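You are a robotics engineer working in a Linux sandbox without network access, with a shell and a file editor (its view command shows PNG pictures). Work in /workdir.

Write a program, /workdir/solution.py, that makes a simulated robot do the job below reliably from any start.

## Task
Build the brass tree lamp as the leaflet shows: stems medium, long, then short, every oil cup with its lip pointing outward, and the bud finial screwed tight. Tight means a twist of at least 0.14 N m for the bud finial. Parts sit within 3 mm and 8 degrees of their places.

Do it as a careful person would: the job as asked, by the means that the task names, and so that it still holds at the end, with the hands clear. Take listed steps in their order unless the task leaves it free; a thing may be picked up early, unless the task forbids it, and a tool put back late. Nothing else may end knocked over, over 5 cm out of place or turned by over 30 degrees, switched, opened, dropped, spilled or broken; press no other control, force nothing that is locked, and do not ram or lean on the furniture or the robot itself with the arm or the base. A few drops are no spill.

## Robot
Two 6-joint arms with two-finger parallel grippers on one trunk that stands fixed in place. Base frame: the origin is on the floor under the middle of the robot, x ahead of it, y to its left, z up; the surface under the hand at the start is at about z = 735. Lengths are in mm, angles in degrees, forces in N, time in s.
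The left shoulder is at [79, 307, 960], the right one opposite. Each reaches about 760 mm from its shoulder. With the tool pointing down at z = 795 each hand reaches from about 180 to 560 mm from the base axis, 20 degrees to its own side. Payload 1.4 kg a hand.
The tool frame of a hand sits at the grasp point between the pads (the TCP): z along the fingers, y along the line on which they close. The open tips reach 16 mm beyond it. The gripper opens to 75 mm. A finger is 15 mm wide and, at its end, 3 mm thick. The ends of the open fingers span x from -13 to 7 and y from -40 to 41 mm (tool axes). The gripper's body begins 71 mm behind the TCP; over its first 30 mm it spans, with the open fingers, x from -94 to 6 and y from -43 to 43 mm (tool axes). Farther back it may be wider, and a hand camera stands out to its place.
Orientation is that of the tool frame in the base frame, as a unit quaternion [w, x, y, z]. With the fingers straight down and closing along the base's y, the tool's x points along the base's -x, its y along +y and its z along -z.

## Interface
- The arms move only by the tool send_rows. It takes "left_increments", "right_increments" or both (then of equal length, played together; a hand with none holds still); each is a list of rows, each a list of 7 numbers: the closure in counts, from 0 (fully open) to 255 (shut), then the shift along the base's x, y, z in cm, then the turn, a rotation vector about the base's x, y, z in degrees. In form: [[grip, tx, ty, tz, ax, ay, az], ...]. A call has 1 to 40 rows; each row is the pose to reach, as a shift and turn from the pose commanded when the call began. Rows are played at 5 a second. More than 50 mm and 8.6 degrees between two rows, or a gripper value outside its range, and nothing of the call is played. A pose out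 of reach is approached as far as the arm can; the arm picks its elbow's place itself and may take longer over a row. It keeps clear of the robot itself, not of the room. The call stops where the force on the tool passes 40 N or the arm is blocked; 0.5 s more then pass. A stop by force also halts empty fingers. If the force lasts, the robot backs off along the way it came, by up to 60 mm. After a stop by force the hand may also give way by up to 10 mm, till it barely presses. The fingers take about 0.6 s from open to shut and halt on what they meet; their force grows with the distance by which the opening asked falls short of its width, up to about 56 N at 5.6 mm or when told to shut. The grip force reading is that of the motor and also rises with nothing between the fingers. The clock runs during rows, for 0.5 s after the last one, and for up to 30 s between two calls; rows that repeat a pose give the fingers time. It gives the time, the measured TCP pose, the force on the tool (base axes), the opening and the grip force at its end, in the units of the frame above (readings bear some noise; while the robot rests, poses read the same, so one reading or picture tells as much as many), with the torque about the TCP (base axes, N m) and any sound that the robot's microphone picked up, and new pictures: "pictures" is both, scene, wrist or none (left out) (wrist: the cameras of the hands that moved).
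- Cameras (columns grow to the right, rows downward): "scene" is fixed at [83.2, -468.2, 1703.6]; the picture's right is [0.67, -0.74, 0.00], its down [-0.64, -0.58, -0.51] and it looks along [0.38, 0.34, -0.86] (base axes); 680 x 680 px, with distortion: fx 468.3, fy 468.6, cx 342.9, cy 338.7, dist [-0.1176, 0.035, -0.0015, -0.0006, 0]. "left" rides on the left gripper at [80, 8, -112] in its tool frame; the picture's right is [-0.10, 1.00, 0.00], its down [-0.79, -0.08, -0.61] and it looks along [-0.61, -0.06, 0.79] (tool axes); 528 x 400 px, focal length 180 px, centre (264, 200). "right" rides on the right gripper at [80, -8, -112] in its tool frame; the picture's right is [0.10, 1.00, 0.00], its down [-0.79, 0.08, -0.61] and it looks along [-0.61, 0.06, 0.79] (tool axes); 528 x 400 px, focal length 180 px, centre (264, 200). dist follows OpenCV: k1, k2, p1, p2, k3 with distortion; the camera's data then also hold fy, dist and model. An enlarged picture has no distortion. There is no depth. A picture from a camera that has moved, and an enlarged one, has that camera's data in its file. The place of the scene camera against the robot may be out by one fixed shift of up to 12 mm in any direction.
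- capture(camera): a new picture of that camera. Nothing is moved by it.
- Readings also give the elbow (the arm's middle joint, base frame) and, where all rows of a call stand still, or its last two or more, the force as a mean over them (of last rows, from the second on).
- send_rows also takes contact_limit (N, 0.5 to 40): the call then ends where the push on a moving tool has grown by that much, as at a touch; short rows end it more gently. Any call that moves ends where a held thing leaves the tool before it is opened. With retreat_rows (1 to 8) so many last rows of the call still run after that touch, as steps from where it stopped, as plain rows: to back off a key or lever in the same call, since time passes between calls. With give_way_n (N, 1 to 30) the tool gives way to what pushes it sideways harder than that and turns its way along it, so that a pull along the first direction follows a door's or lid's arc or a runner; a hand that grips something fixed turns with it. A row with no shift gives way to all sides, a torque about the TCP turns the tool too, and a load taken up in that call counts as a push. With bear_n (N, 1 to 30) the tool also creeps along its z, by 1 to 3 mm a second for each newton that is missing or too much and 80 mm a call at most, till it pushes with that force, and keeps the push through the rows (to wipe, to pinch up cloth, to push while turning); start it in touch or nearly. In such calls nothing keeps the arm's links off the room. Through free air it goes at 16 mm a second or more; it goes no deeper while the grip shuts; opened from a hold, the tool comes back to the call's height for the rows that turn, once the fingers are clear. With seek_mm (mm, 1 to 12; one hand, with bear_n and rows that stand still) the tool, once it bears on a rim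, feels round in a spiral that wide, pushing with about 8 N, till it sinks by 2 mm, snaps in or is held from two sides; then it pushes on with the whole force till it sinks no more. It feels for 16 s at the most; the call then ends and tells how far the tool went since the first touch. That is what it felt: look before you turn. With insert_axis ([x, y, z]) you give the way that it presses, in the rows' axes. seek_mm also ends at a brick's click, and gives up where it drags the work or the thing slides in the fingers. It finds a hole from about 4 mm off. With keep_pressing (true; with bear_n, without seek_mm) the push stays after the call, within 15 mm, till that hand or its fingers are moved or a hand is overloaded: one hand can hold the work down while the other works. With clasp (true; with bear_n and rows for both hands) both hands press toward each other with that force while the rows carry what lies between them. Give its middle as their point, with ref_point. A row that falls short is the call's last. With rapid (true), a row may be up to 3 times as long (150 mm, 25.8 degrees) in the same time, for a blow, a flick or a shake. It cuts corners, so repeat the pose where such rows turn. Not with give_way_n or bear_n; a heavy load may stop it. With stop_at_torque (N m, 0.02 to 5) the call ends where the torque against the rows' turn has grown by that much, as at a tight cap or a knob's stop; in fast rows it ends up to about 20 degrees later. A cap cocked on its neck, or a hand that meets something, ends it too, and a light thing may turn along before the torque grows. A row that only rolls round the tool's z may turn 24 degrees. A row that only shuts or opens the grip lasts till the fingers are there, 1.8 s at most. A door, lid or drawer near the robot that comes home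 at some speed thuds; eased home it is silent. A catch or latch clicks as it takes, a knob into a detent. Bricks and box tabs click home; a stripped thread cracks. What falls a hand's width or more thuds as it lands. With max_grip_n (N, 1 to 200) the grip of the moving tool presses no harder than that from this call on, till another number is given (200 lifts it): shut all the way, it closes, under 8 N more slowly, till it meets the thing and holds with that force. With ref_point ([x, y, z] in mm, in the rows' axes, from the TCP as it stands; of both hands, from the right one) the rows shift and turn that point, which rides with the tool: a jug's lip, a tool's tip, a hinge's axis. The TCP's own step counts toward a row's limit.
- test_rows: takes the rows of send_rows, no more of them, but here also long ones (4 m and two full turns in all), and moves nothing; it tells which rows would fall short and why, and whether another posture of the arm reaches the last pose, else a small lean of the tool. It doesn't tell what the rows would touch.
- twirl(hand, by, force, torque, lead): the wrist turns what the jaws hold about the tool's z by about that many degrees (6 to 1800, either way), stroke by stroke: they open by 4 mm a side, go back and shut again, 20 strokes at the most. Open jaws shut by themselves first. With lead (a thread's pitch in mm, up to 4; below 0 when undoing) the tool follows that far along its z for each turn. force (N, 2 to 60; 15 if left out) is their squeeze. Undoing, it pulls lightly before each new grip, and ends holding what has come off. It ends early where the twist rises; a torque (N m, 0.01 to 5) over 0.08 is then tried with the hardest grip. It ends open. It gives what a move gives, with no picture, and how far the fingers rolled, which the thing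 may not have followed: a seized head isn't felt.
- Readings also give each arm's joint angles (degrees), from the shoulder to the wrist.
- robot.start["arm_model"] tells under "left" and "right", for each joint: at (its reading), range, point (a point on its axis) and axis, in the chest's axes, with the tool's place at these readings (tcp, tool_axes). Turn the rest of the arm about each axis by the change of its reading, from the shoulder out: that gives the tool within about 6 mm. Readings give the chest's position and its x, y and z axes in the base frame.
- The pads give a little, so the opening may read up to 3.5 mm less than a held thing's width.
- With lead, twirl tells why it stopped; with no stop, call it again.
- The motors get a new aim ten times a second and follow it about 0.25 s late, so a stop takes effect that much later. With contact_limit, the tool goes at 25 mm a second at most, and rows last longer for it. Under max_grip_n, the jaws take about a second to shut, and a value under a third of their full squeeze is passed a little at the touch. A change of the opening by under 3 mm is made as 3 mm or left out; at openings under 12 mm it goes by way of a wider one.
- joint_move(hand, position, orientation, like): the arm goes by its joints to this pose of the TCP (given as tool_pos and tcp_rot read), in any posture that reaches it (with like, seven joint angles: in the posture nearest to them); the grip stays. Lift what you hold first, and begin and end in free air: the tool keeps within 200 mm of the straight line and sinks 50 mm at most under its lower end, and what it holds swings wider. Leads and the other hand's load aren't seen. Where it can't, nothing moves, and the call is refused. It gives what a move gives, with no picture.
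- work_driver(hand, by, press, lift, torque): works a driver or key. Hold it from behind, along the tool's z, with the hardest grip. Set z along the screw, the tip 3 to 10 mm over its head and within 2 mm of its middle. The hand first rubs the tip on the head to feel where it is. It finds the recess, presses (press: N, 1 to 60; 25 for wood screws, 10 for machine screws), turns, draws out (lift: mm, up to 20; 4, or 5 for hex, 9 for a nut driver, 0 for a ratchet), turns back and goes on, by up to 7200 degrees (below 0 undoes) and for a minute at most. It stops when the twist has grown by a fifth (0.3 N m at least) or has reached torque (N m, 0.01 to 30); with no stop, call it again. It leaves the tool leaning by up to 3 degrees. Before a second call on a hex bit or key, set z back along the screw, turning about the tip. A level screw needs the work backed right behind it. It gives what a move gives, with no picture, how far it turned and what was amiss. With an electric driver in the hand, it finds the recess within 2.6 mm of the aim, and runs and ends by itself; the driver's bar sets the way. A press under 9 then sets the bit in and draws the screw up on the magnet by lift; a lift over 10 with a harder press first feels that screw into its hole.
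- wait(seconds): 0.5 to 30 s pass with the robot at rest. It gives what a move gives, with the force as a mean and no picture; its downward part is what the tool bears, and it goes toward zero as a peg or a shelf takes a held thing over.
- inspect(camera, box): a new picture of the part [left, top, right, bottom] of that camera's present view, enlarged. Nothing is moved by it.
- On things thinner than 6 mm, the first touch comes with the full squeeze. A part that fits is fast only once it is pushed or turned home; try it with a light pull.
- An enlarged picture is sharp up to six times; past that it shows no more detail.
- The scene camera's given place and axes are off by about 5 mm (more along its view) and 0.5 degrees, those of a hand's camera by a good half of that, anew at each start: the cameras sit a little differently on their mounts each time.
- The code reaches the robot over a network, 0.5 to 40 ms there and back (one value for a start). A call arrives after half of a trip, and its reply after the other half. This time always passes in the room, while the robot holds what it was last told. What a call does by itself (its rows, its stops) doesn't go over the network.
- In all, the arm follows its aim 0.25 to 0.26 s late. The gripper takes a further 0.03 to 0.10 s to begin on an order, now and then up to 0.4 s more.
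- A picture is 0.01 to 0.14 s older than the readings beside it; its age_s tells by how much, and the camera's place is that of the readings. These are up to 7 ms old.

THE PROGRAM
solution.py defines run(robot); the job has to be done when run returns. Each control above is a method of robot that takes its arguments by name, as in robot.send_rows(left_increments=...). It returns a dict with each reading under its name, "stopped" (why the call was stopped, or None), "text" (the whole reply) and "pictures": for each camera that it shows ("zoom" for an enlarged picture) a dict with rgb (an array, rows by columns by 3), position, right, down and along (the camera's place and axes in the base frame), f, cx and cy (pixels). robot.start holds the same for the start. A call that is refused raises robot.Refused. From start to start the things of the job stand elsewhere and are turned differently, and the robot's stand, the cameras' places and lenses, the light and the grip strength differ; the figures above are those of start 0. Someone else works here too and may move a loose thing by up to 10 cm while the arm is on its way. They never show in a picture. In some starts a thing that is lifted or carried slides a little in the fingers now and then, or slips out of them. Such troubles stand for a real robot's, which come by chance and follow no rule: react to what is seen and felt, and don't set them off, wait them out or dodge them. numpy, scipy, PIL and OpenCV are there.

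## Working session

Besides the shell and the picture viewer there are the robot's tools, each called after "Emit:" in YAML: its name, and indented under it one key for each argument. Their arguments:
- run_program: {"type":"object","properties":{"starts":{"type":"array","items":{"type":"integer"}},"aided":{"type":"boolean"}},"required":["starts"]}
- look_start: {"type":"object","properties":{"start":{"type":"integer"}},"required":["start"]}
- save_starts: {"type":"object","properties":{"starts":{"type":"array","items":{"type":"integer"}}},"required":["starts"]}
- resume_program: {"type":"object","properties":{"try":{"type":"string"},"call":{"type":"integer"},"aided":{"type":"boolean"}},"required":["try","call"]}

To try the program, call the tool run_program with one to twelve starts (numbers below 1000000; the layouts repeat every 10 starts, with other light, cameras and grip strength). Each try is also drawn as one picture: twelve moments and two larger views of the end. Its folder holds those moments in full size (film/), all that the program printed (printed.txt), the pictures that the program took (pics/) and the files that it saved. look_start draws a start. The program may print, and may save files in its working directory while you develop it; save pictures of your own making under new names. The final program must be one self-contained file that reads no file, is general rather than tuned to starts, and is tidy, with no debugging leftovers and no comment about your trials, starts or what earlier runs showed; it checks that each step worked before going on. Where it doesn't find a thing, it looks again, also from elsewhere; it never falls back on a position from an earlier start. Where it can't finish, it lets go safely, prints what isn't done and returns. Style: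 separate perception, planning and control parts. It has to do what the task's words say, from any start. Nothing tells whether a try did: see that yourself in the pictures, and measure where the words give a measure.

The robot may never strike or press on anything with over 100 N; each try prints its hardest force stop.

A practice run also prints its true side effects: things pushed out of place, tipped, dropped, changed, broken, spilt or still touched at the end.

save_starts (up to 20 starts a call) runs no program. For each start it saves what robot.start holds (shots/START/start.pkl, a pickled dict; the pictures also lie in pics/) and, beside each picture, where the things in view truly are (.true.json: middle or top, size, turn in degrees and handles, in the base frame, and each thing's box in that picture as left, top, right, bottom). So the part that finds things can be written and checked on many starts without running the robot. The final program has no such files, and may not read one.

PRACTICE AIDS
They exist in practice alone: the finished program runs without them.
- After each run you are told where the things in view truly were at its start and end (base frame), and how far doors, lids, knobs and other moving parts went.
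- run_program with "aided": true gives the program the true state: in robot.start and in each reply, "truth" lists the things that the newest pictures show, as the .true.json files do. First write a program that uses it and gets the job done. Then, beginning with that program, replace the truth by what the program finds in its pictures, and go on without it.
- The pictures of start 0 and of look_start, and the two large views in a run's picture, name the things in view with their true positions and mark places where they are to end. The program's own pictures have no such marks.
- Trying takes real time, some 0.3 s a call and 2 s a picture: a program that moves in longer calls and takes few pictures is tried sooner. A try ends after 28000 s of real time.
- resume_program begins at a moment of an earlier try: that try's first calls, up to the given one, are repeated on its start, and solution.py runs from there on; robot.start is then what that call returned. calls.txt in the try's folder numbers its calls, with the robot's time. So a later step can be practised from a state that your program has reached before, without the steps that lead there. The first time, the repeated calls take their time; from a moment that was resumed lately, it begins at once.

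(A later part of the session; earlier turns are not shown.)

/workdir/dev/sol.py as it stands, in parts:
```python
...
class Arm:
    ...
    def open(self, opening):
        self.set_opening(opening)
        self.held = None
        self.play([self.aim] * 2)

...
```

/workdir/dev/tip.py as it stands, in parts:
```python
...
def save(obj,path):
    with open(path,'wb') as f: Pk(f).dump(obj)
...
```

```bash
cd /workdir; head -60 runs/023_start74/log.txt | cut -c1-220; cat dev/src/f_job.py
```

```text
[0 0s c1] ==== CKPT finding the parts
[2 2s c1]   fit find_mount [0.91] [-0.07  0.    0.18 -1.52  1.38  2.71]
[4 5s c1]   fit find_mount [0.89] [ 0.12  0.05 -0.07 -2.02 -0.94  2.8 ]
[6 7s c1]   fit measure_board [0.93] [-0.36  2.03  0.03  0.94  0.21  1.67]
[8 8s c1]   fit learn_posture [0.95] [-0.29  1.82  1.34 13.96 -1.34  1.  ]
[15 23s c5]   fit learn_posture [0.91] [ 0.3  -0.27  1.72 -4.4  -8.95 -0.12]
[19 29s c5] SETBACK the right camera does not see its board well 
[19 29s c5] ==== CKPT finding the parts
[21 33s c5]   fit find_mount [0.91] [-0.06  0.02  0.19 -1.53  1.4   2.72]
[23 35s c5]   fit find_mount [0.89] [ 0.11  0.04 -0.07 -2.02 -0.96  2.82]
[25 38s c6]   fit measure_board [0.92] [-0.16  0.38  0.02  0.08  0.02  0.91]
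[27 39s c6]   fit learn_posture [0.93] [-0.08  0.2   1.58 -0.32 -2.52  0.46]
[33 50s c7]   fit learn_posture [0.9] [ 0.26 -0.14  1.51 -1.42 -8.65 -0.72]
[40 61s c8]   fit find_foot [0.96]
[43 65s c8]   fit measure_board [0.88 0.9 ] [-0.31 -0.4   0.24 -7.05 -6.79 -4.33]
[45 67s c9]   fit learn_posture [0.95 0.87 0.84] [ -1.17  -2.3   -1.53 -21.57  14.74  -7.12]
[47 70s c9]   fit learn_posture [0.79 0.87 0.14] [-0.17  0.1   1.5  -8.08 -5.92  2.23]
[49 74s c9]   fit learn_posture [0.81 0.87 0.77] [-0.38 -0.03  1.71 -8.1  -4.31  1.12]
[51 76s c10]   fit learn_posture [0.87 0.81 0.87] [-0.31 -0.12  1.72 -1.95 -5.7  -1.88]
[54 82s c10]   fit learn_posture [0.92 0.84 0.84] [  0.28  -0.46   2.48   2.9  -12.81  -3.2 ]
[56 85s c10]   fit learn_posture [0.   0.89 0.  ] [ 0.1  -0.01  1.37 -2.35 -6.62  1.91]
[58 88s c11]   fit learn_posture [0.84 0.88 0.89] [ 0.04  0.24 -0.18  0.34  1.36  1.16]
[61 90s c11]   fit learn_posture [0.87 0.85 0.  ] [ 0.31  0.   -0.01 -1.42 -4.16  0.74]
[64 92s c11]   fit learn_posture [0.84 0.83 0.79] [-0.36  0.24  0.43  3.45  1.61  0.04]
[67 95s c11]   fit learn_posture [0.94 0.75 0.94] [-0.39 -0.01 -0.07  2.02 -0.33 -0.52]
[70 97s c11]   fit learn_posture [0.95 0.72 0.96] [-0.01  0.03  0.16  1.94  0.42  0.34]
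[73 100s c11]   fit learn_posture [0.96 0.   0.  ] [ 0.17  0.23  0.23 -1.41  1.26 -1.4 ]
[76 101s c12]   fit learn_posture [0.93 0.   0.92] [ 0.23  0.37  0.37 -0.53 -0.19  0.65]
[79 103s c12]   fit learn_posture [0.93 0.   0.95] [ 0.17  0.13  0.25 -1.63 -2.15  0.89]
[80 103s c87]   found four-armed crown [438.17  50.5  757.32] tilt 0 yaw 54 match 0.77
[80 103s c87]   found oil cup [365.26 177.11 758.62] tilt 0 yaw 122 match 0.93
[80 103s c87]   found oil cup [467.52 268.53 759.7 ] tilt 0 yaw -110 match 0.93
[80 103s c87]   found oil cup [326.82 259.05 750.07] tilt 49 yaw 167 match 0.78
[80 103s c87]   found oil cup [329.7  361.66 749.67] tilt 58 yaw -94 match 0.74
[80 103s c87]   found oil cup [465.93 348.77 759.64] tilt 0 yaw 107 match 0.91
[80 103s c87]   found oil cup [537.69 265.82 759.65] tilt 0 yaw -30 match 0.93
[80 103s c87]   found oil cup [540.65 345.49 759.66] tilt 0 yaw 109 match 0.89
[80 103s c87]   found three-armed crown [ 403.89 -435.84  758.91] tilt 0 yaw 32 match 0.96
[80 103s c87]   found medium stem [ 632.   -377.16  756.65] tilt 0 yaw 0 match 0.95
[80 103s c87]   found long stem [ 556.99 -465.43  776.91] tilt 0 yaw 0 match 0.95
[80 103s c87]   found bud finial [ 618.95 -295.8   745.88] tilt 95 yaw -55 match 0.86
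[80 103s c87]   found short stem [ 545.33 -547.07  750.67] tilt 91 yaw -107 match 0.87
[80 103s c87] ==== CKPT fitting the medium stem
[80 103s c88] MOVE medium stem(632,-377 t0) r c38 a=32 wp=32 az=-10 -> (364,-614 t0)
[82 136s c88]   fit learn_posture [0.97 0.   0.  ] [ 0.02  0.1  -0.05 -1.29 -0.05 -0.75]
[83 136s c88] look medium stem 0.92 [-0.03 -0.01 -0.    0.05 -1.16 -1.35]
[85 137s c88] look medium stem 0.90 [-0.13 -0.04 -0.    0.71 -0.22 -1.6 ]
[88 142s c88] gripped medium stem width 37.4 of 37.2 [ 0.29  0.02 -0.31 -0.13 -0.19  0.82]
[90 144s c88] in hand medium stem 0.72 [ 0.46 -0.55 -0.29 -1.34 -0.29 -0.38] width 37.4
[92 148s c88]   fit learn_posture [0.9 0.  0. ] [0.31 0.02 0.05 1.08 2.03 0.04]
[95 151s c88] in hand medium stem 0.82 [-0.55  1.32  0.36  1.26  0.26 -0.36] width 36.9
[98 154s c88] down F [ 0.5 -1.3 -0.7] M [0.03 0.   0.01] lag [-0.03  0.01  0.1  -0.5  -0.5  -0.4 ]
[102 157s c88] look medium stem 0.93 [ 0.02  0.06 -0.   -0.47 -0.72 -1.11]
[102 157s c88] MOVE medium stem(364,-614 t0) r c29 a=54 wp=54 az=-45 -> goal
[104 159s c89]   fit learn_posture [0.86 0.   0.  ] [ 0.05 -0.14  0.32  0.37  1.08  1.11]
[105 159s c89] look medium stem 0.92 [ 0.07  0.03 -0.    0.07 -0.69 -0.65]
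[107 161s c89] look medium stem 0.78 [ 0.03 -0.12 -0.   -1.63  1.6   0.01]
[110 166s c89] gripped medium stem width 36.9 of 37.2 [ 0.22 -0.1  -0.22 -0.22 -0.19 -0.15]
[112 168s c89] in hand medium stem 0.80 [-0.17 -1.28  0.23 -0.08  0.08 -0.42] width 36.1
[114 171s c89] in hand medium stem 0.85 [-0.14  0.17  0.18 -0.01  0.14  0.21] width 36.1
# ======================================================================================
# The job: looking, handling and building
# ======================================================================================

VIEW_SIZE, VIEW_FOCAL = np.array([528, 400]), 180.0
CARRY_SQUEEZE = 25.0
SCREW_SQUEEZE = 45.0
SCREW_OPENING = 44.0
SEATING_TORQUE = 0.15
AIMED_TWIST, LEAST_TWIST = 0.30, 0.21
MOST_STROKES = 40
MOST_TRIES = 20
TRAVEL_FLOOR = 800.0
ROOMY_WAYS = [(45.0, 0), (30.0, 0)]
TIGHT_WAYS = [(30.0, 40), (20.0, 40), (12.0, 60)]
PARTS_BOARD_LOOKS = [(-30, -90, -15), (-30, 70, 20), (-120, 0, 0)]
WORK_BOARD_LOOKS = [(-70, 60, -10), (-50, -130, 20), (70, -150, -15), (100, -20, -25), (90, 110, 20)]
HOVER_GAP = 10.0
BOARDS_APART = 560.0
POSTURE_SPREAD = (0.6, 0.6, 0.6, 4, 4, 4)
IN_HAND_SPREAD = (3, 3, 3, 1.5, 1.5, 1.5)


class Workshop:
    """Both arms and the scene: moves the arms through free air and keeps the scene up to date."""

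    def __init__(self, robot):
        self.arms = self.builder, self.helper = Arm(robot, "right"), Arm(robot, "left")
        self.scene = Scene()
        self.last_seen = np.array([480.0, 0.0, BOARD_Z])
        self.false_alarms = []

    def other(self, arm):
        return self.helper if arm is self.builder else self.builder

    @property
    def loads(self):
        return [arm.load for arm in self.arms if arm.held]

    def brass(self, *but):
        """All the brass that is known, but for these bodies."""
        return [body for body in self.scene.lamp + self.scene.loose if body not in but]

    def missing(self):
        """The kinds of the parts whose places are not known."""
        kinds = list(KIT)
        for body in self.scene.fitted + self.scene.loose + self.loads:
            kinds.remove(body.kind)
        return kinds

    def lose(self, part):
        """Notes that a loose part has to be looked for again."""
        self.scene.loose.remove(part)
        self.last_seen = part.middle

    def other_clusters(self, arm):
        other = self.other(arm)
        return [clustered(np.vstack([apply(pose, shell.points) for pose, shell in other.shells(other.joints)]), 60.0)]

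    def follow_free_way(self, arm, goal, attempts):
        """Takes the arm to a posture, if one of the attempts (room, scatter) finds a way; tells whether one did."""
        for room, scatter in attempts:
            obstacles = self.scene.obstacles(floor=TRAVEL_FLOOR - room / 2, others=self.other_clusters(arm))
            path = plan_travel(arm.model, obstacles, arm.aim, goal, arm.shells, room, scatter)
            if path is not None:
                stopped = arm.follow(path)
                if stopped:
                    raise Setback(f"the {arm.side} arm stopped on its way: {stopped}")
                arm.trust_reading()
                return True
        return False

    def reaches(self, arm, goal, beside_other=False):
        """The same, with the other arm making way if it has to, unless the arm is to work beside it."""
        if arm.model.leeway(goal) < 0:
            return False
        room = Obstacles([], self.other_clusters(arm)[0]).clearance(arm.shells(goal[None]), 60.0)[0]
        if room < 60 and not beside_other:
            self.park(self.other(arm))
        if self.follow_free_way(arm, goal, ROOMY_WAYS):
            return True
        if not beside_other:
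            self.park(self.other(arm))
        return self.follow_free_way(arm, goal, TIGHT_WAYS)

    def travel(self, arm, tool):
        if not self.reaches(arm, arm.model.joints_for(tool)):
            raise Setback(f"no free way for the {arm.side} arm")

    def park(self, arm):
        goal = np.array([15.0 if arm is self.helper else -25.0, -15, 95, 65, 0, 0])
        if np.abs(arm.aim - goal).max() > 3:
            self.follow_free_way(arm, goal, ROOMY_WAYS + TIGHT_WAYS)

    def withdraw(self, arm):
        """Backs the open hand off what it has let go."""
        arm.slide(shift(clear_way(arm.model, self.scene.obstacles(), arm.tool, arm.opening)) @ arm.tool)

    def view(self, arm, target, azimuth, pitch, distance, roll=None, beside_other=False):
        """Brings the arm's camera to bear on the target; tells whether it could."""
        others = self.other_clusters(arm) if beside_other else []
        toward = (arm.model.shoulder - self.other(arm).model.shoulder)[:3, 3] / 20
        obstacles = self.scene.obstacles(floor=TRAVEL_FLOOR + 15, others=others + [other + toward for other in others])
        goal = plan_view(arm.model, obstacles, arm.aim, target, azimuth, pitch, distance, roll)
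        return goal is not None and self.reaches(arm, goal, beside_other)

    def picture(self, arm, points=None, spread=FIXED):
        """A picture that frames the points, or of the whole view."""
        window = None
        if points is not None:
            local = apply(invert(arm.model.camera(arm.joints)), points)
            pixels = (VIEW_SIZE / 2 + VIEW_FOCAL * local[:, :2] / np.maximum(local[:, 2:], 20)).clip(0, VIEW_SIZE)
            size = np.round(VIEW_SIZE * np.clip(((np.ptp(pixels, axis=0) + 24) / VIEW_SIZE).max(), 0.25, 0.6))
            corner = np.round((pixels.max(0) + pixels.min(0) - size) / 2).clip(0, VIEW_SIZE - size)
            window = np.r_[corner, corner + size]
        rgb, focal, centre, joints = arm.shoot(window)
        other = self.other(arm)
        hand = [item for item in hand_shells(arm.model.tool(joints), arm.opening) if item[1] is not CAMERA]
        return Picture(rgb, focal, centre, Body([], arm.model.camera(joints), spread),
                       hand, other.model.shells(other.joints, other.opening), self.scene.ledges, joints)

    def find_mount(self, arm):
        """Measures where the camera sits against the fingers."""
        best = 0.0
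        for y, azimuth in ((-40, 0), (-100, -30), (40, 30)):
            tool = shift(300, arm.model.shoulder[1, 3] + y, 900) @ tool_attitude(azimuth, -12.0)
            self.travel(arm, tool)
            rgb, focal, centre, _ = arm.shoot((172, 140, 356, 280))
            picture = Picture(rgb, focal, centre, Body([], arm.read_mount, (0.2, 0.2, 0.2, 3, 3, 3)))
            match = find_mount(picture, arm.opening)
            if match > best:
                best, arm.model.mount = match, picture.eye.pose
            if best > 0.8:
                break

    def learn_posture(self, arm, board=None):
        """Measures where the arm's camera truly is, against the boards and the foot, and refines its model.

        board: one that is to be searched for first, because the model may still be far out. Gives the picture.
        """
        picture = self.picture(arm, spread=(2.5, 2.5, 2.5, 15, 15, 15) if board else POSTURE_SPREAD)
        if board:
            found = find_board(picture, 2 * board.pieces[0].max(0)[:2], board.pose[1, 3])
            if found is None:
                return picture
            picture.eye.pose = board.pose @ invert(found) @ picture.eye.pose
        scene = self.scene
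        marks = scene.boards + [Body.of(FOOT, foot.pose, (0, 0, 0, 1.5, 1.5, 0)) for foot in scene.lamp[:1]]
        reaches = (10, 8, 6, 4, 3, 2, 2) if board else (4, 3, 2, 2)
        fit([picture], marks, reaches, scene.fitted + scene.loose + self.loads)
        match = max(mark.match for mark in marks)
        picture.doubtful = 0 < match < 0.5
        if match > 0.55:
            arm.model.learn(picture.joints, picture.eye.pose, picture.eye.covariance)
        if scene.foot and arm is self.builder and marks[0].match > 0.6:
            self.follow_foot(picture, marks[-1])
        return picture

    def follow_foot(self, picture, seen):
        """The foot is loose: moves the lamp toward where the foot is seen, and seeks it if it is not in its place."""
        scene = self.scene
        if seen.match > 0.6:
            scene.move_lamp((seen.pose - scene.foot.pose)[:3, 3] / 2)
        elif picture.clear_view(scene.foot, scene.fitted + self.loads) > 0.5:
            seen, _ = seek_foot(picture.loosened(0.0), scene.foot.pose, 110, scene.fitted)
            log('FOOT sought %.2f' % seen.match, (seen.pose - scene.foot.pose)[:3, 3])  #dbg
            if seen.match > 0.7:
                scene.move_lamp((seen.pose - scene.foot.pose)[:3, 3])

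    def mind_strays(self, picture):
        """Notes brass that no known part accounts for, so that the arms keep off it till it is examined."""
        scene = self.scene
        unseen = picture.mask([scene.leaflet]) | picture.screened()
        unseen |= cv2.dilate(picture.mask(self.brass() + self.loads), np.ones((15, 15), np.uint8))
        for blob in brass_blobs(picture, unseen, [], scene.zone):
            log('STRAY', blob.spot, 'area %.0f cut %.1f scale %.2f' % (blob.area, blob.cut, blob.scale))  #dbg
            noted = [stray.mean(0) for stray in scene.strays] + self.false_alarms
            steep = angle_between(picture.eye.pose[:3, 3] - blob.spot, UP) < 62
            new = all(norm((blob.spot - spot)[:2]) > 35 for spot in noted)
            if steep and new and blob.area > 600 and blob.scale > 0.55:
                points = np.vstack([picture.on_plane(blob.pixels, BOARD_Z + height) for height in (5, 15, 25)])
                scene.strays.append(thinned(points, 6.0))
                show('stray', picture, self.brass())  #dbg

    def examine_strays(self):
        while self.scene.strays:
            spot = self.scene.strays[-1].mean(0)
            if not self.examine(spot, 150):
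                self.false_alarms.append(spot)
            self.scene.strays.pop()

    def measure_board(self, size, near_y, aim_y, eye_spread):
        """Finds a board for the first time, against the one that is known already, if any."""
        for azimuth, pitch in ((0, 25), (20, 25), (-20, 25), (0, 40)):
            if self.view(self.builder, np.array([480.0, aim_y, BOARD_Z]), azimuth, pitch, 430, 0):
                picture = self.picture(self.builder, spread=eye_spread)
                found = find_board(picture, size, near_y)
                if found is not None:
                    boards = [board_body(size, found, (0, 0, 4, 20, 20, 0))] + self.scene.boards
                    fit([picture], boards, (12, 10, 8, 6, 4, 3, 2, 2), self.scene.lamp)
                    if min(board.match for board in boards) > 0.5:
                        return board_body(size, boards[0].pose)
        raise Setback("a board is not to be seen")

    def calibrate(self, arm, board):
        """Looks at the board from several sides, to learn how far the arm's readings are out."""
        for azimuth, pitch, distance, roll in ((0, 25, 430, 0), (-30, 35, 420, 45), (-25, 50, 380, -30),
                                               (0, 55, 400, 0), (30, 50, 380, 30), (35, 30, 420, -45)):
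            if self.view(arm, board.pose[:3, 3], azimuth, pitch, distance, roll):
                self.learn_posture(arm, board)
        if len(arm.model.sightings) < 4:
            raise Setback(f"the {arm.side} camera does not see its board well")

    def find_foot(self):
        """Finds the lamp foot on the work board, or finds it again."""
        scene, arm = self.scene, self.builder
        start = scene.foot.pose if scene.foot else scene.work_board.pose @ shift(0, 50, 0)
        for azimuth in (0, -30, 30):
            if self.view(arm, start[:3, 3], azimuth, 40, 400):
                foot, clutter = seek_foot(self.picture(arm), start, 110, scene.fitted)
                fit([self.picture(arm, foot.points)], [foot], (8, 5, 3, 3), clutter)
                if foot.match > 0.55:
                    scene.foot = scene.foot or Body.of(FOOT, foot.pose)
                    scene.move_lamp((foot.pose - scene.foot.pose)[:3, 3])
                    return
        raise Setback("the lamp foot is not to be seen")

    def get_bearings(self):
        scene, builder, helper = self.scene, self.builder, self.helper
        scene.work_board = scene.parts_board = scene.foot = None
        self.find_mount(builder)
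        self.find_mount(helper)
        y = builder.model.shoulder[1, 3]
        scene.work_board = self.measure_board(WORK_BOARD, y, y, (2, 2, 0.5, 5, 5, 12))
        self.calibrate(builder, scene.work_board)
        self.find_foot()
        self.park(helper)
        y = scene.work_board.pose[1, 3]
        scene.parts_board = self.measure_board(PARTS_BOARD, y + BOARDS_APART, y + BOARDS_APART / 2, POSTURE_SPREAD)
        self.calibrate(helper, scene.parts_board)

    def identify(self, *picture_sets):
        """Looks for the parts that are missing, in sets of pictures that show different places."""
        scene, wanted, findings = self.scene, self.missing(), []
        if not wanted:
            return []
        for pictures in picture_sets:
            known = self.brass() + self.loads + [bodies[0] for bodies in findings]
            findings += find_parts(pictures, wanted, known, [scene.leaflet], scene.support, scene.zone)
        found = assign_kinds(findings, wanted)
        scene.loose += found
        [show('find', p, found, scene.lamp) for ps in picture_sets for p in ps]  #dbg
        [log('  found', b.kind.name, b.middle, 'tilt %.0f yaw %.0f match %.2f' % (tilt_of(b.pose), bearing(b.pose[:3, 0]), b.match)) for b in found]  #dbg
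        return found

    def arm_for(self, point):
        return self.helper if point[1] > self.scene.parts_board.pose[1, 3] - 230 else self.builder

    def glance(self, point, azimuth, pitch, distance, radius):
        """A picture, if one can be had, of what lies within the radius round a point."""
        arm = self.arm_for(point)
        if not self.view(arm, point, bearing(point - arm.model.shoulder[:3, 3]) + azimuth, pitch, distance):
            return []
        return [] if self.learn_posture(arm).doubtful else [self.picture(arm, ring(radius, 0, 12) + point)]

    def survey(self):
        """Looks over both boards and round them, and takes stock afresh."""
        scene, picture_sets = self.scene, []
        for board, looks in ((scene.parts_board, PARTS_BOARD_LOOKS), (scene.work_board, WORK_BOARD_LOOKS)):
            picture_sets.append([])
            for x, y, azimuth in looks:
                picture_sets[-1] += self.glance((board.pose @ shift(x, y, 0))[:3, 3], azimuth, 22, 340, 150)
        scene.loose = []
        self.identify(*picture_sets)

    def examine(self, point, radius):
        """Looks afresh, from two sides, at what lies round a point; gives the parts that it newly finds."""
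        sides = CHANCE.uniform(-15, 15) + np.array([-35, 35])
        pictures = [picture for azimuth in sides for picture in self.glance(point, azimuth, 28, 170 + radius, radius)]
        self.forget_absent(pictures)
        return self.identify(pictures)

    def confirm(self, part):
        """Looks closely at a part that was found from afar."""
        self.scene.loose.remove(part)
        self.examine(part.middle, part.kind.radius + 20)
        if part.kind in self.missing() and all(norm(part.middle - other.middle) > 22 for other in self.scene.loose):
            self.scene.loose.append(part)

    def forget_absent(self, pictures):
        """Drops the loose parts that the pictures show not to be in their places."""
        for part in list(self.scene.loose):
            others = self.brass(part) + self.loads
            views = [picture for picture in pictures if picture.clear_view(part, others) > 0.7]
            if views and max(measured(view, part, 8, resting_spread(part.pose), others).match for view in views) < 0.45:
                self.scene.loose.remove(part)

    def search(self, kind):
        """Looks where a part was last seen, then farther and farther off, till none of that kind is missing."""
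        near = np.r_[self.last_seen[:2], BOARD_Z]
        spots = apply(self.scene.work_board.pose, box((-130, 90), np.arange(-260, 700, 170), [0]))
        for spot in [near] + sorted(spots, key=lambda spot: norm(spot - near)):
            if kind in self.missing():
                for part in self.examine(spot, 150):
                    if part in self.scene.loose:
                        self.confirm(part)
```

```bash
cd /workdir; head -40 runs/023_start74/moves.txt | cut -c1-200; echo; head -24 runs/022_start64/log.txt | cut -c1-200; ls runs/023_start74/pics | head -30
```

```text
[1 2s] r 8 lag [-0.11 -0.07  0.01 -0.5  -0.3   0.4 ] F [-3.1 -0.2  0. ] M [ 0.   -0.01 -0.02] w 75.0 q [ -7.  17. 107.  68.   2.  -7.]  
[3 5s] l 10 lag [ 0.    0.05 -0.   -1.5   0.4   0.6 ] F [ 0.9 -0.2  1.6] M [ 0.03  0.04 -0.01] w 75.0 q [ -7.  17. 107.  68.   1.  -7.]  
[5 7s] r 9 lag [-0.34 -0.29 -0.04 -1.29 -0.28  0.13] F [-3.6 -0.8 -2.7] M [ 0.   -0.01  0.05] w 75.0 q [ 1. 13. 73. 79.  1.  1.]  
[7 8s] r 2 lag [-0.31 -0.29 -0.27 -0.68  0.71  0.43] F [-2.3 -0.1 -2. ] M [ 0.04  0.   -0.02] w 75.0 q [-4. 14. 72. 79. -1. -3.]  
[9 12s] r 12 lag [ 0.21  0.13 -0.08 -0.33  0.61 -0.11] F [ 1.4 -0.4  0.9] M [0.02 0.02 0.05] w 75.0 q [ -4. -19. 116.  53.   5.  68.]  
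[11 15s] l 9 lag [-0.15  0.23  0.27 -1.13 -1.09 -0.45] F [-0.3  0.3 -0.3] M [-0.04  0.    0.05] w 75.0 q [ 15. -15.  95.  65.  -0.  -0.]  
[12 20s] r 15 lag [ 0.35 -0.22 -0.25  0.7   0.08  0.41] F [-0.5  0.   1.2] M [0.01 0.04 0.01] w 75.0 q [ 42.  -8. 136.  31.  48.  32.]  
[14 23s] r 11 lag [-0.22  0.2  -0.    0.29  0.19  1.42] F [ 1.3 -0.1  0.9] M [ 0.    0.02 -0.03] w 75.0 q [ -6. -16. 123.  48.  -2.  -5.]  
[16 26s] r 8 lag [-0.06 -0.15 -0.2  -0.05  0.84  0.42] F [-0.2  1.9  0.2] M [-0.1   0.03 -0.02] w 75.0 q [-49.   8.  96.  81. -32. -55.]  
[18 29s] r 14 lag [ 0.24 -0.12 -0.06 -0.24 -0.82 -0.28] F [ 2.9 -0.5  1.8] M [ 0.01 -0.04  0.05] w 75.0 q [ -9. -12. 108.  61. -11. -85.]  
[20 33s] r 15 lag [-0.15  0.08 -0.18 -0.87 -0.15  0.34] F [-3.1  0.6 -0.4] M [0.   0.03 0.03] w 75.0 q [ -7.  17. 107.  67.   1.  -7.]  
[22 35s] l 9 lag [-0.13  0.05 -0.1  -1.3   0.6   1.2 ] F [-0.9  0.2  0.2] M [0.   0.06 0.02] w 75.0 q [ -7.  17. 107.  68.   2.  -7.]  
[24 38s] r 9 lag [-0.22 -0.26 -0.19  0.95 -1.01 -0.01] F [-3.1 -1.1 -3.1] M [ 0.    0.   -0.01] w 75.0 q [ 1. 13. 73. 77.  0.  1.]  
[26 39s] r 2 lag [-0.06 -0.15 -0.41  0.08 -0.05  0.19] F [1.  0.1 1.6] M [-0.02  0.05 -0.07] w 75.0 q [-4. 13. 72. 78. -1. -3.]  
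[28 42s] r 12 lag [-0.14  0.23  0.15  0.18 -0.08  0.19] F [ 1.7 -0.7  0.9] M [0.03 0.04 0.03] w 75.0 q [ -4. -19. 116.  54.   5.  68.]  
[30 47s] r 19 lag [ 0.06 -0.01 -0.06  0.08 -0.62  1.88] F [-0.6  0.6  0.3] M [-0.01  0.01  0.04] w 75.0 q [ 43.  -9. 136.  32.  49.  32.]  
[32 50s] r 13 lag [-0.39  0.1  -0.25  0.09 -0.08  0.24] F [1.9 0.1 0.9] M [ 0.03  0.01 -0.05] w 75.0 q [ -6. -16. 124.  48.  -2.  -5.]  
[34 52s] r 7 lag [-0.12  0.27 -0.08 -0.82 -0.59  0.54] F [-0.7  0.1  1.3] M [ 0.    0.01 -0.04] w 75.0 q [-37. -11. 126.  39. -35. -16.]  
[36 57s] r 19 lag [ 0.25  0.05  0.04 -0.28 -0.43 -0.65] F [ 2.3 -0.9  1.4] M [-0.01  0.04 -0.08] w 75.0 q [ -9. -12. 108.  61. -11. -85.]  
[38 61s] r 13 lag [ 0.07 -0.05 -0.2   0.51 -0.56  1.37] F [-0.7  0.7  0.9] M [ 0.02  0.06 -0.01] w 75.0 q [  6. -15. 116.  48.   3.   6.]  
[41 63s] l 8 lag [ 0.01  0.14  0.19 -0.13 -0.39 -1.15] F [-0.6  0.4 -1.7] M [ 0.01 -0.05 -0.01] w 75.0 q [ 15. -15.  95.  65.  -0.  -0.]  
[42 65s] r 9 lag [ 0.25 -0.06 -0.21 -0.08  0.31  0.78] F [-0.7 -2.4 -2.2] M [ 0.03 -0.03  0.  ] w 75.0 q [44. 17. 72. 70. 17. 42.]  
[44 67s] l 7 lag [-0.31 -0.17 -0.27  0.04  0.16  0.84] F [-2.   0.5 -1.1] M [-0.01 -0.04 -0.02] w 75.0 q [-15.  14.  72.  80.  -3. -14.]  
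[46 70s] l 11 lag [-0.18  0.22  0.22 -0.42 -0.36 -0.2 ] F [ 2.7 -1.1  1.2] M [0.01 0.04 0.04] w 75.0 q [-16. -12. 115.  57. -10.  59.]  
[48 74s] l 12 lag [ 0.27  0.08 -0.25 -0.53  0.23 -0.  ] F [-1.1 -1.2  0.4] M [ 0.03 -0.02  0.03] w 75.0 q [ 17.  -1. 118.  50.  28.  16.]  
[50 76s] l 9 lag [-0.12  0.28 -0.1   0.66  0.44  0.05] F [ 1.5 -0.8  1.3] M [0.01 0.06 0.  ] w 75.0 q [-16. -10. 118.  52.  -6. -12.]  
[52 80s] r 14 lag [ 0.03  0.17 -0.32  0.22 -0.34  0.05] F [ 1.3 -1.3  1. ] M [ 0.01 -0.06  0.02] w 75.0 q [-25. -15.  95.  65.   0.   0.]  
[53 82s] l 5 lag [ 0.08  0.13 -0.33  0.36  0.51 -0.74] F [-2.2  2.7 -1. ] M [-0.07 -0.03  0.  ] w 75.0 q [-41.  22.  92.  69. -32. -43.]  
[55 85s] l 12 lag [ 0.11  0.34 -0.26 -0.08  0.15 -0.67] F [1.5 0.3 1.7] M [0.   0.   0.01] w 75.0 q [-13.  -2. 102.  62.   0. -86.]  
[57 88s] l 13 lag [ 0.13 -0.1  -0.14 -0.12  0.13  0.19] F [-4.1  0.2 -0.9] M [ 0.04 -0.01  0.04] w 75.0 q [-13.  34.  61.  78.  10.  -0.]  
[60 90s] l 6 lag [-0.18  0.   -0.39  0.11 -0.53 -0.11] F [ 4.5 -0.2  1.9] M [-0.02  0.05  0.  ] w 75.0 q [ -1.  30.  72.  80.  -0. -16.]  
[63 92s] l 6 lag [ 0.12  0.01  0.15 -0.9  -0.06 -0.56] F [ 0.8 -0.4 -0.3] M [-0.01 -0.02  0.06] w 75.0 q [-14.  10.  99.  73.  -0.   5.]  
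[66 95s] r 8 lag [ 0.05 -0.11  0.22 -1.19  0.81  0.49] F [-3.8 -0.8 -1.5] M [-0.01  0.   -0.01] w 75.0 q [ 6. 16. 92. 70. -0. 11.]  
[69 97s] r 9 lag [ 0.03  0.08 -0.18  0.09 -0.68  0.5 ] F [-2.6  1.2 -0.7] M [ 0.01  0.02 -0.04] w 75.0 q [-23.  28.  75.  75.  -0. -19.]  
[72 100s] r 9 lag [-0.16 -0.01  0.37  0.57 -0.79  0.19] F [ 4.7 -2.8  1.7] M [ 0.03 -0.05  0.02] w 75.0 q [-26.  49.  37.  79.  -3.  38.]  
[75 101s] r 5 lag [ 0.32  0.21  0.1  -0.13  0.05 -0.83] F [ 4.8 -1.1  0.6] M [0.04 0.03 0.03] w 75.0 q [-10.  45.  44.  75.  -1.  49.]  
[78 103s] r 4 lag [-0.28  0.2  -0.47  0.13 -1.48 -0.66] F [4.6 0.  0.9] M [-0.02  0.01  0.03] w 75.0 q [ -5.  42.  54.  70. -14.  41.]  
[81 136s] r 12 lag [ 0.4  -0.08 -0.34 -0.49 -0.    2.16] F [ 1.1 -0.4  0.9] M [0.01 0.05 0.01] w 52.0 q [-8. 52. 60. 34.  1.  2.]  
[84 137s] r 5 lag [ 0.28 -0.03 -0.28 -0.21  0.6   1.02] F [-4.4  0.6  1.4] M [0.02 0.02 0.02] w 52.0 q [-8. 56. 66. 24.  1.  2.]  
[86 138s] r 2 lag [ 0.55 -0.01 -0.35 -0.7  -0.23  0.91] F [-2.5  0.2  0.4] M [0.   0.04 0.  ] w 52.0 q [-8. 56. 66. 24.  1.  2.]  

[0 0s c1] ==== CKPT finding the parts
[2 2s c1]   fit find_mount [0.9] [-0.05 -0.12  0.03 -1.43  0.85  2.45]
[4 5s c1]   fit find_mount [0.88] [-0.07  0.12 -0.13 -0.66 -0.48  0.13]
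[6 8s c1]   fit measure_board [0.91] [-0.4   1.67 -0.01  0.79  0.09  1.09]
[8 9s c1]   fit learn_posture [0.9] [-0.03  1.9  -1.1  16.06  4.85  2.01]
[10 12s c2]   fit learn_posture [0.9] [ 0.06  0.54  1.77  1.76 -7.72  1.1 ]
[12 17s c2]   fit learn_posture [0.9] [  0.88  -1.23   2.35 -10.84 -15.43  -2.83]
[14 20s c2]   fit learn_posture [0.91] [ 0.3  -0.64  1.72 -6.58 -8.62 -0.26]
[16 22s c2]   fit learn_posture [0.89] [ 0.11 -0.82  1.62 -4.77 -9.36 -2.13]
[18 26s c3]   fit learn_posture [0.86] [-0.49 -0.31  1.41  1.99  3.22 -2.88]
[21 28s c3]   fit find_foot [0.9]
[24 33s c3]   fit measure_board [0.88 0.87] [-0.07 -0.25 -0.42  3.35 -4.83 -3.95]
[26 36s c3]   fit learn_posture [0.91 0.89 0.76] [ -0.95  -2.37  -1.   -18.68  12.99  -7.35]
[28 39s c4]   fit learn_posture [0.82 0.85 0.  ] [-0.62  0.69 -0.7   3.42  6.28  2.46]
[30 42s c4]   fit learn_posture [0.83 0.85 0.76] [ -0.12  -0.93   2.55 -18.17  -7.53  -0.93]
[32 46s c4]   fit learn_posture [0.92 0.79 0.84] [ -0.22  -0.06   2.69  -4.74 -10.63  -1.03]
[35 51s c5]   fit learn_posture [0.92 0.82 0.77] [  0.41  -0.37   3.44   2.26 -14.93  -3.12]
[37 54s c5]   fit learn_posture [0.  0.9 0. ] [ 0.2   0.23  2.1   1.75 -8.85  2.41]
[39 58s c5]   fit learn_posture [0.86 0.88 0.91] [ 0.2   0.12 -0.11 -0.77 -0.22  0.64]
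[42 60s c5]   fit learn_posture [0.86 0.86 0.  ] [ 0.29  0.09  0.06 -1.17 -4.23  0.99]
[45 62s c5]   fit learn_posture [0.87 0.87 0.81] [-0.39  0.19  0.38  3.49  0.87 -0.83]
[48 64s c6]   fit learn_posture [0.87 0.79 0.97] [ 0.35 -0.1  -0.14 -0.37 -1.58  0.86]
[51 66s c6]   fit learn_posture [0.93 0.55 0.96] [ 0.17 -0.04  0.    1.58  0.34 -0.71]
[54 69s c6]   fit learn_posture [0.95 0.   0.  ] [ 0.11  0.27  0.17 -1.89  1.24 -2.02]
000_left.json
000_left.png
000_right.json
000_right.png
000_scene.json
000_scene.png
002_zoom.json
002_zoom.png
004_zoom.json
004_zoom.png
007_right.json
007_right.png
009_right.json
009_right.png
011_right.json
011_right.png
016_right.json
016_right.png
018_right.json
018_right.png
021_right.json
021_right.png
023_right.json
023_right.png
026_zoom.json
026_zoom.png
028_zoom.json
028_zoom.png
030_right.json
030_right.png
```

```bash
cd /workdir; grep -n "def find_board" -A48 dev/src/c_vision.py; grep -n "def plan_view" -A32 dev/src/d_planning.py
```

```text
379:def find_board(picture, size, near_y):
380-    """Looks for a green board of that size in the table's half round near_y; gives its rough pose."""
381-    cell = 4.0
382-    xs, ys = np.arange(150, 850, cell), np.arange(near_y - 450, near_y + 450, cell)
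383-    ground = box(xs, ys, [BOARD_Z])
384-    pixels = picture.project(ground)[0].reshape(len(xs), len(ys), 2)
385-    green = picture.sample(picture.map("green"), pixels)
386-    seen = picture.shows(ground).reshape(green.shape)
387-    brass = picture.sample(picture.map("brass"), pixels) > 0.6
388-    evidence = (np.clip((green - 0.6) * 4, -1, 1) * (seen & ~brass)).astype(np.float32)
389-    half = int(max(size) / 2 / cell) + 12
390-    offsets = box(np.arange(-half, half + 1), np.arange(-half, half + 1), [0]) * cell
391-    evidence = cv2.copyMakeBorder(evidence, half, half, half, half, cv2.BORDER_CONSTANT, value=0)
392-    best = (-np.inf,)
393-    for yaw in np.arange(-21, 22, 3.0):
394-        outside = (np.abs(apply(turn("z", -yaw), offsets)[:, :2]) - np.divide(size, 2)).max(1)
395-        template = np.select([outside < 0, outside < 25], [1, -1], 0).reshape(2 * half + 1, -1)
396-        _, score, _, (j, i) = cv2.minMaxLoc(cv2.matchTemplate(evidence, template.astype(np.float32), cv2.TM_CCORR))
397-        best = max(best, (score * cell ** 2 / np.prod(size), xs[i], ys[j], yaw))
398-    score, x, y, yaw = best
399-    return shift(x, y, BOARD_Z) @ turn("z", yaw) if score > 0.35 else None
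400-
401-
402-def board_shift(picture, body, radius):
403-    """The level shift, up to radius mm, that best lays the lowest ring of a round body on brass."""
404-    steps = np.arange(-radius, radius + 1, 5.0)
405-    shifts, size = box(steps, steps, [0]), body.kind.corners[:, 0].max()
406-    inner, outer = (picture.sample(picture.map("brass"), picture.project(
407-        shifts[:, None] + apply(body.pose, ring(size + gap, 5, 24)))[0]).mean(1) for gap in (-8, 8))
408-    return shifts[np.argmax(inner - outer)]
409-
410-
411-def seek_foot(picture, pose, radius, parts):
412-    """The lamp foot, found within the radius of the pose, and the parts on it, moved along."""
413-    foot = Body.of(FOOT, pose, (0, 0, 0, 20, 20, 0))
414-    way = shift(board_shift(picture, foot, radius))
415-    foot.pose, parts = way @ pose, [Body.of(part.kind, way @ part.pose) for part in parts]
416-    fit([picture], [foot], (6, 4, 3), parts)
417-    return foot, parts
418-
419-
420-def resting_attitudes(kind, tilt):
421-    """The attitudes in which to look for a part that rests at this tilt."""
422-    for azimuth in np.arange(0, 180 if kind.reversible else 360, 15 if kind is CUP else 22.5) if tilt % 180 else [0]:
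423-        step = 45 if tilt % 180 else 7.5 if kind.reach else 15
424-        for roll in np.arange(0, 360 / kind.folds, step) if kind.folds else [0]:
425-            on_lip = kind is CUP and tilt % 180 and roll == 0
426-            yield turn("z", azimuth) @ turn("y", TILT_ON_LIP if on_lip else tilt) @ turn("z", roll)
427-
431:def plan_view(model, obstacles, joints, target, azimuth, pitch, distance, roll=None):
432-    """Joints that show the target in the camera's free field, seen as nearly as may be from that way and distance."""
433-    grid = np.array(list(itertools.product((0, 15, -15, 30, -30, 50, -50, 75, -75), (0, 10, -10, 20, -20, 35),
434-                                           (1, 0.8, 1.25, 1.6), (0, 30, -30, 60, -60, 90, -90), (10, 22))))
435-    side, rise, stretch, spin, aim = grid.T
436-    rays = tool_attitude(azimuth + side, pitch + rise)
437-    tools = (shift(target) @ rays @ shift(0.0, 0.0, -distance * stretch) @ turn("z", spin + (roll or 0))
438-             @ turn("y", aim) @ shift(-model.mount[:3, 3]))
439-    options = model.joints_for(tools)
440-    costs = ((side / 25) ** 2 + (rise / 14) ** 2 + (np.log(stretch) / 0.3) ** 2
441-             + (spin / (80 if roll is None else 25)) ** 2 + np.nan_to_num(np.abs(options - joints).max(1)) / 100)
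442-    ranked = [i for i in np.argsort(costs) if model.leeway(options[i]) > 4]
443-    for batch in np.array_split(ranked, len(ranked) // 100 + 1):
444-        if len(batch):
445-            room = obstacles.clearance(model.shells(options[batch], MAX_OPENING))
446-            total = costs[batch] + obstacles.blocking(model.camera(options[batch])[:, :3, 3], target) / 2
447-            if room.max() >= CLEAR_ENOUGH:
448-                return options[batch[np.argmin(np.where(room >= CLEAR_ENOUGH, total, np.inf))]]
449-    return None
450-
451-
452-def straight_path(model, start, end, step=5.0):
453-    """Joints along the straight way between two tool poses."""
454-    twist = twist_between(start, end)
455-    shares = np.linspace(0, 1, int(max(norm(twist[3:]), 4 * norm(twist[:3])) / step) + 2)
456-    return model.joints_for(np.array([nudge(start, twist * share) for share in shares]))
457-
458-
459-def clear_way(model, obstacles, tool, opening):
460-    """The shift by which an open hand best gets clear of what is between its fingers; zero if it reaches none."""
461-    back, level = -tool[:3, 2], -heading(bearing(tool[:3, 1]) - 90)
462-    ways = [60 * back, 60 * UP + 30 * back, 45 * UP, 45 * UP + 45 * level, 20 * UP + 60 * level]
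463-    paths = [straight_path(model, tool, shift(way) @ tool) for way in ways]
```

```bash
cd /workdir; python3 - <<'E'
from PIL import Image
import numpy as np
fs=['007_right','009_right','011_right','016_right','018_right','021_right','023_right','030_right']
ims=[Image.open(f'runs/023_start74/pics/{f}.png').convert('RGB') for f in fs]
W=Image.new('RGB',(528*3,400*3))
for i,im in enumerate(ims): W.paste(im,((i%3)*528,(i//3)*400))
W.save('view/a.png')
E
grep -n '"green"' -B8 -A14 dev/src/c_vision.py | sed -n 1,80p
```

```text
26-    @property
27-    def points(self):
28-        return apply(self.pose, self.kind.points)
29-
30-
31-def colour_map(rgb, colour):
32-    """How much each pixel looks like brass, a green board, a cup's light rim, a white wick or the dark gripper."""
33-    r, g, b = np.moveaxis(cv2.GaussianBlur(rgb, (0, 0), 0.7).astype(np.float32), 2, 0)
34:    if colour == "green":
35-        return np.clip((g - (r + b) / 2) / (g + 8) / 0.2, -0.5, 1.5)
36-    if colour == "white":
37-        return np.clip((b / (np.maximum(r, g) + 8) - 0.35) / 0.4, 0, 1)
38-    if colour == "dark":
39-        return np.clip(2.6 - np.log(np.maximum(g, b) + 10) / 2, 0, 1) * 2
40-    yellow = np.clip(((np.minimum(1.15 * r, g) - b) / (g + 8) - 0.14) / 0.4, 0, 1)
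41-    glare = np.clip((np.minimum(r, g + 10) - 205) / 40, 0, 1)
42-    brass = np.minimum(yellow + glare, 1)
43-    lit = brass / 2 + np.log(r + g + 30) * 1.2
44-    return {"brass": brass, "rim": lit, "mouth": -lit}[colour]
45-
46-
47-class Picture:
48-    """A pinhole picture.
--
368-    tips, roots = (Body([apply(finger, piece) for finger in finger_poses(opening) for piece in pieces],
369-                        np.eye(4), colour="dark") for pieces in (FINGER_PIECES[:2], FINGER_PIECES[2:]))
370-    picture.eye.pose = shift(-image_shift(picture, tips, 9.0, [roots])) @ picture.eye.pose
371-    fit([picture], [tips], (12, 8, 6, 4, 3, 3), [roots])
372-    return tips.match
373-
374-
375-def board_body(size, pose, spread=FIXED):
376:    return Body([box((-size[0] / 2, size[0] / 2), (-size[1] / 2, size[1] / 2), [0])], pose, spread, "green")
377-
378-
379-def find_board(picture, size, near_y):
380-    """Looks for a green board of that size in the table's half round near_y; gives its rough pose."""
381-    cell = 4.0
382-    xs, ys = np.arange(150, 850, cell), np.arange(near_y - 450, near_y + 450, cell)
383-    ground = box(xs, ys, [BOARD_Z])
384-    pixels = picture.project(ground)[0].reshape(len(xs), len(ys), 2)
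385:    green = picture.sample(picture.map("green"), pixels)
386-    seen = picture.shows(ground).reshape(green.shape)
387-    brass = picture.sample(picture.map("brass"), pixels) > 0.6
388-    evidence = (np.clip((green - 0.6) * 4, -1, 1) * (seen & ~brass)).astype(np.float32)
389-    half = int(max(size) / 2 / cell) + 12
390-    offsets = box(np.arange(-half, half + 1), np.arange(-half, half + 1), [0]) * cell
391-    evidence = cv2.copyMakeBorder(evidence, half, half, half, half, cv2.BORDER_CONSTANT, value=0)
392-    best = (-np.inf,)
393-    for yaw in np.arange(-21, 22, 3.0):
394-        outside = (np.abs(apply(turn("z", -yaw), offsets)[:, :2]) - np.divide(size, 2)).max(1)
395-        template = np.select([outside < 0, outside < 25], [1, -1], 0).reshape(2 * half + 1, -1)
396-        _, score, _, (j, i) = cv2.minMaxLoc(cv2.matchTemplate(evidence, template.astype(np.float32), cv2.TM_CCORR))
397-        best = max(best, (score * cell ** 2 / np.prod(size), xs[i], ys[j], yaw))
398-    score, x, y, yaw = best
399-    return shift(x, y, BOARD_Z) @ turn("z", yaw) if score > 0.35 else None
```

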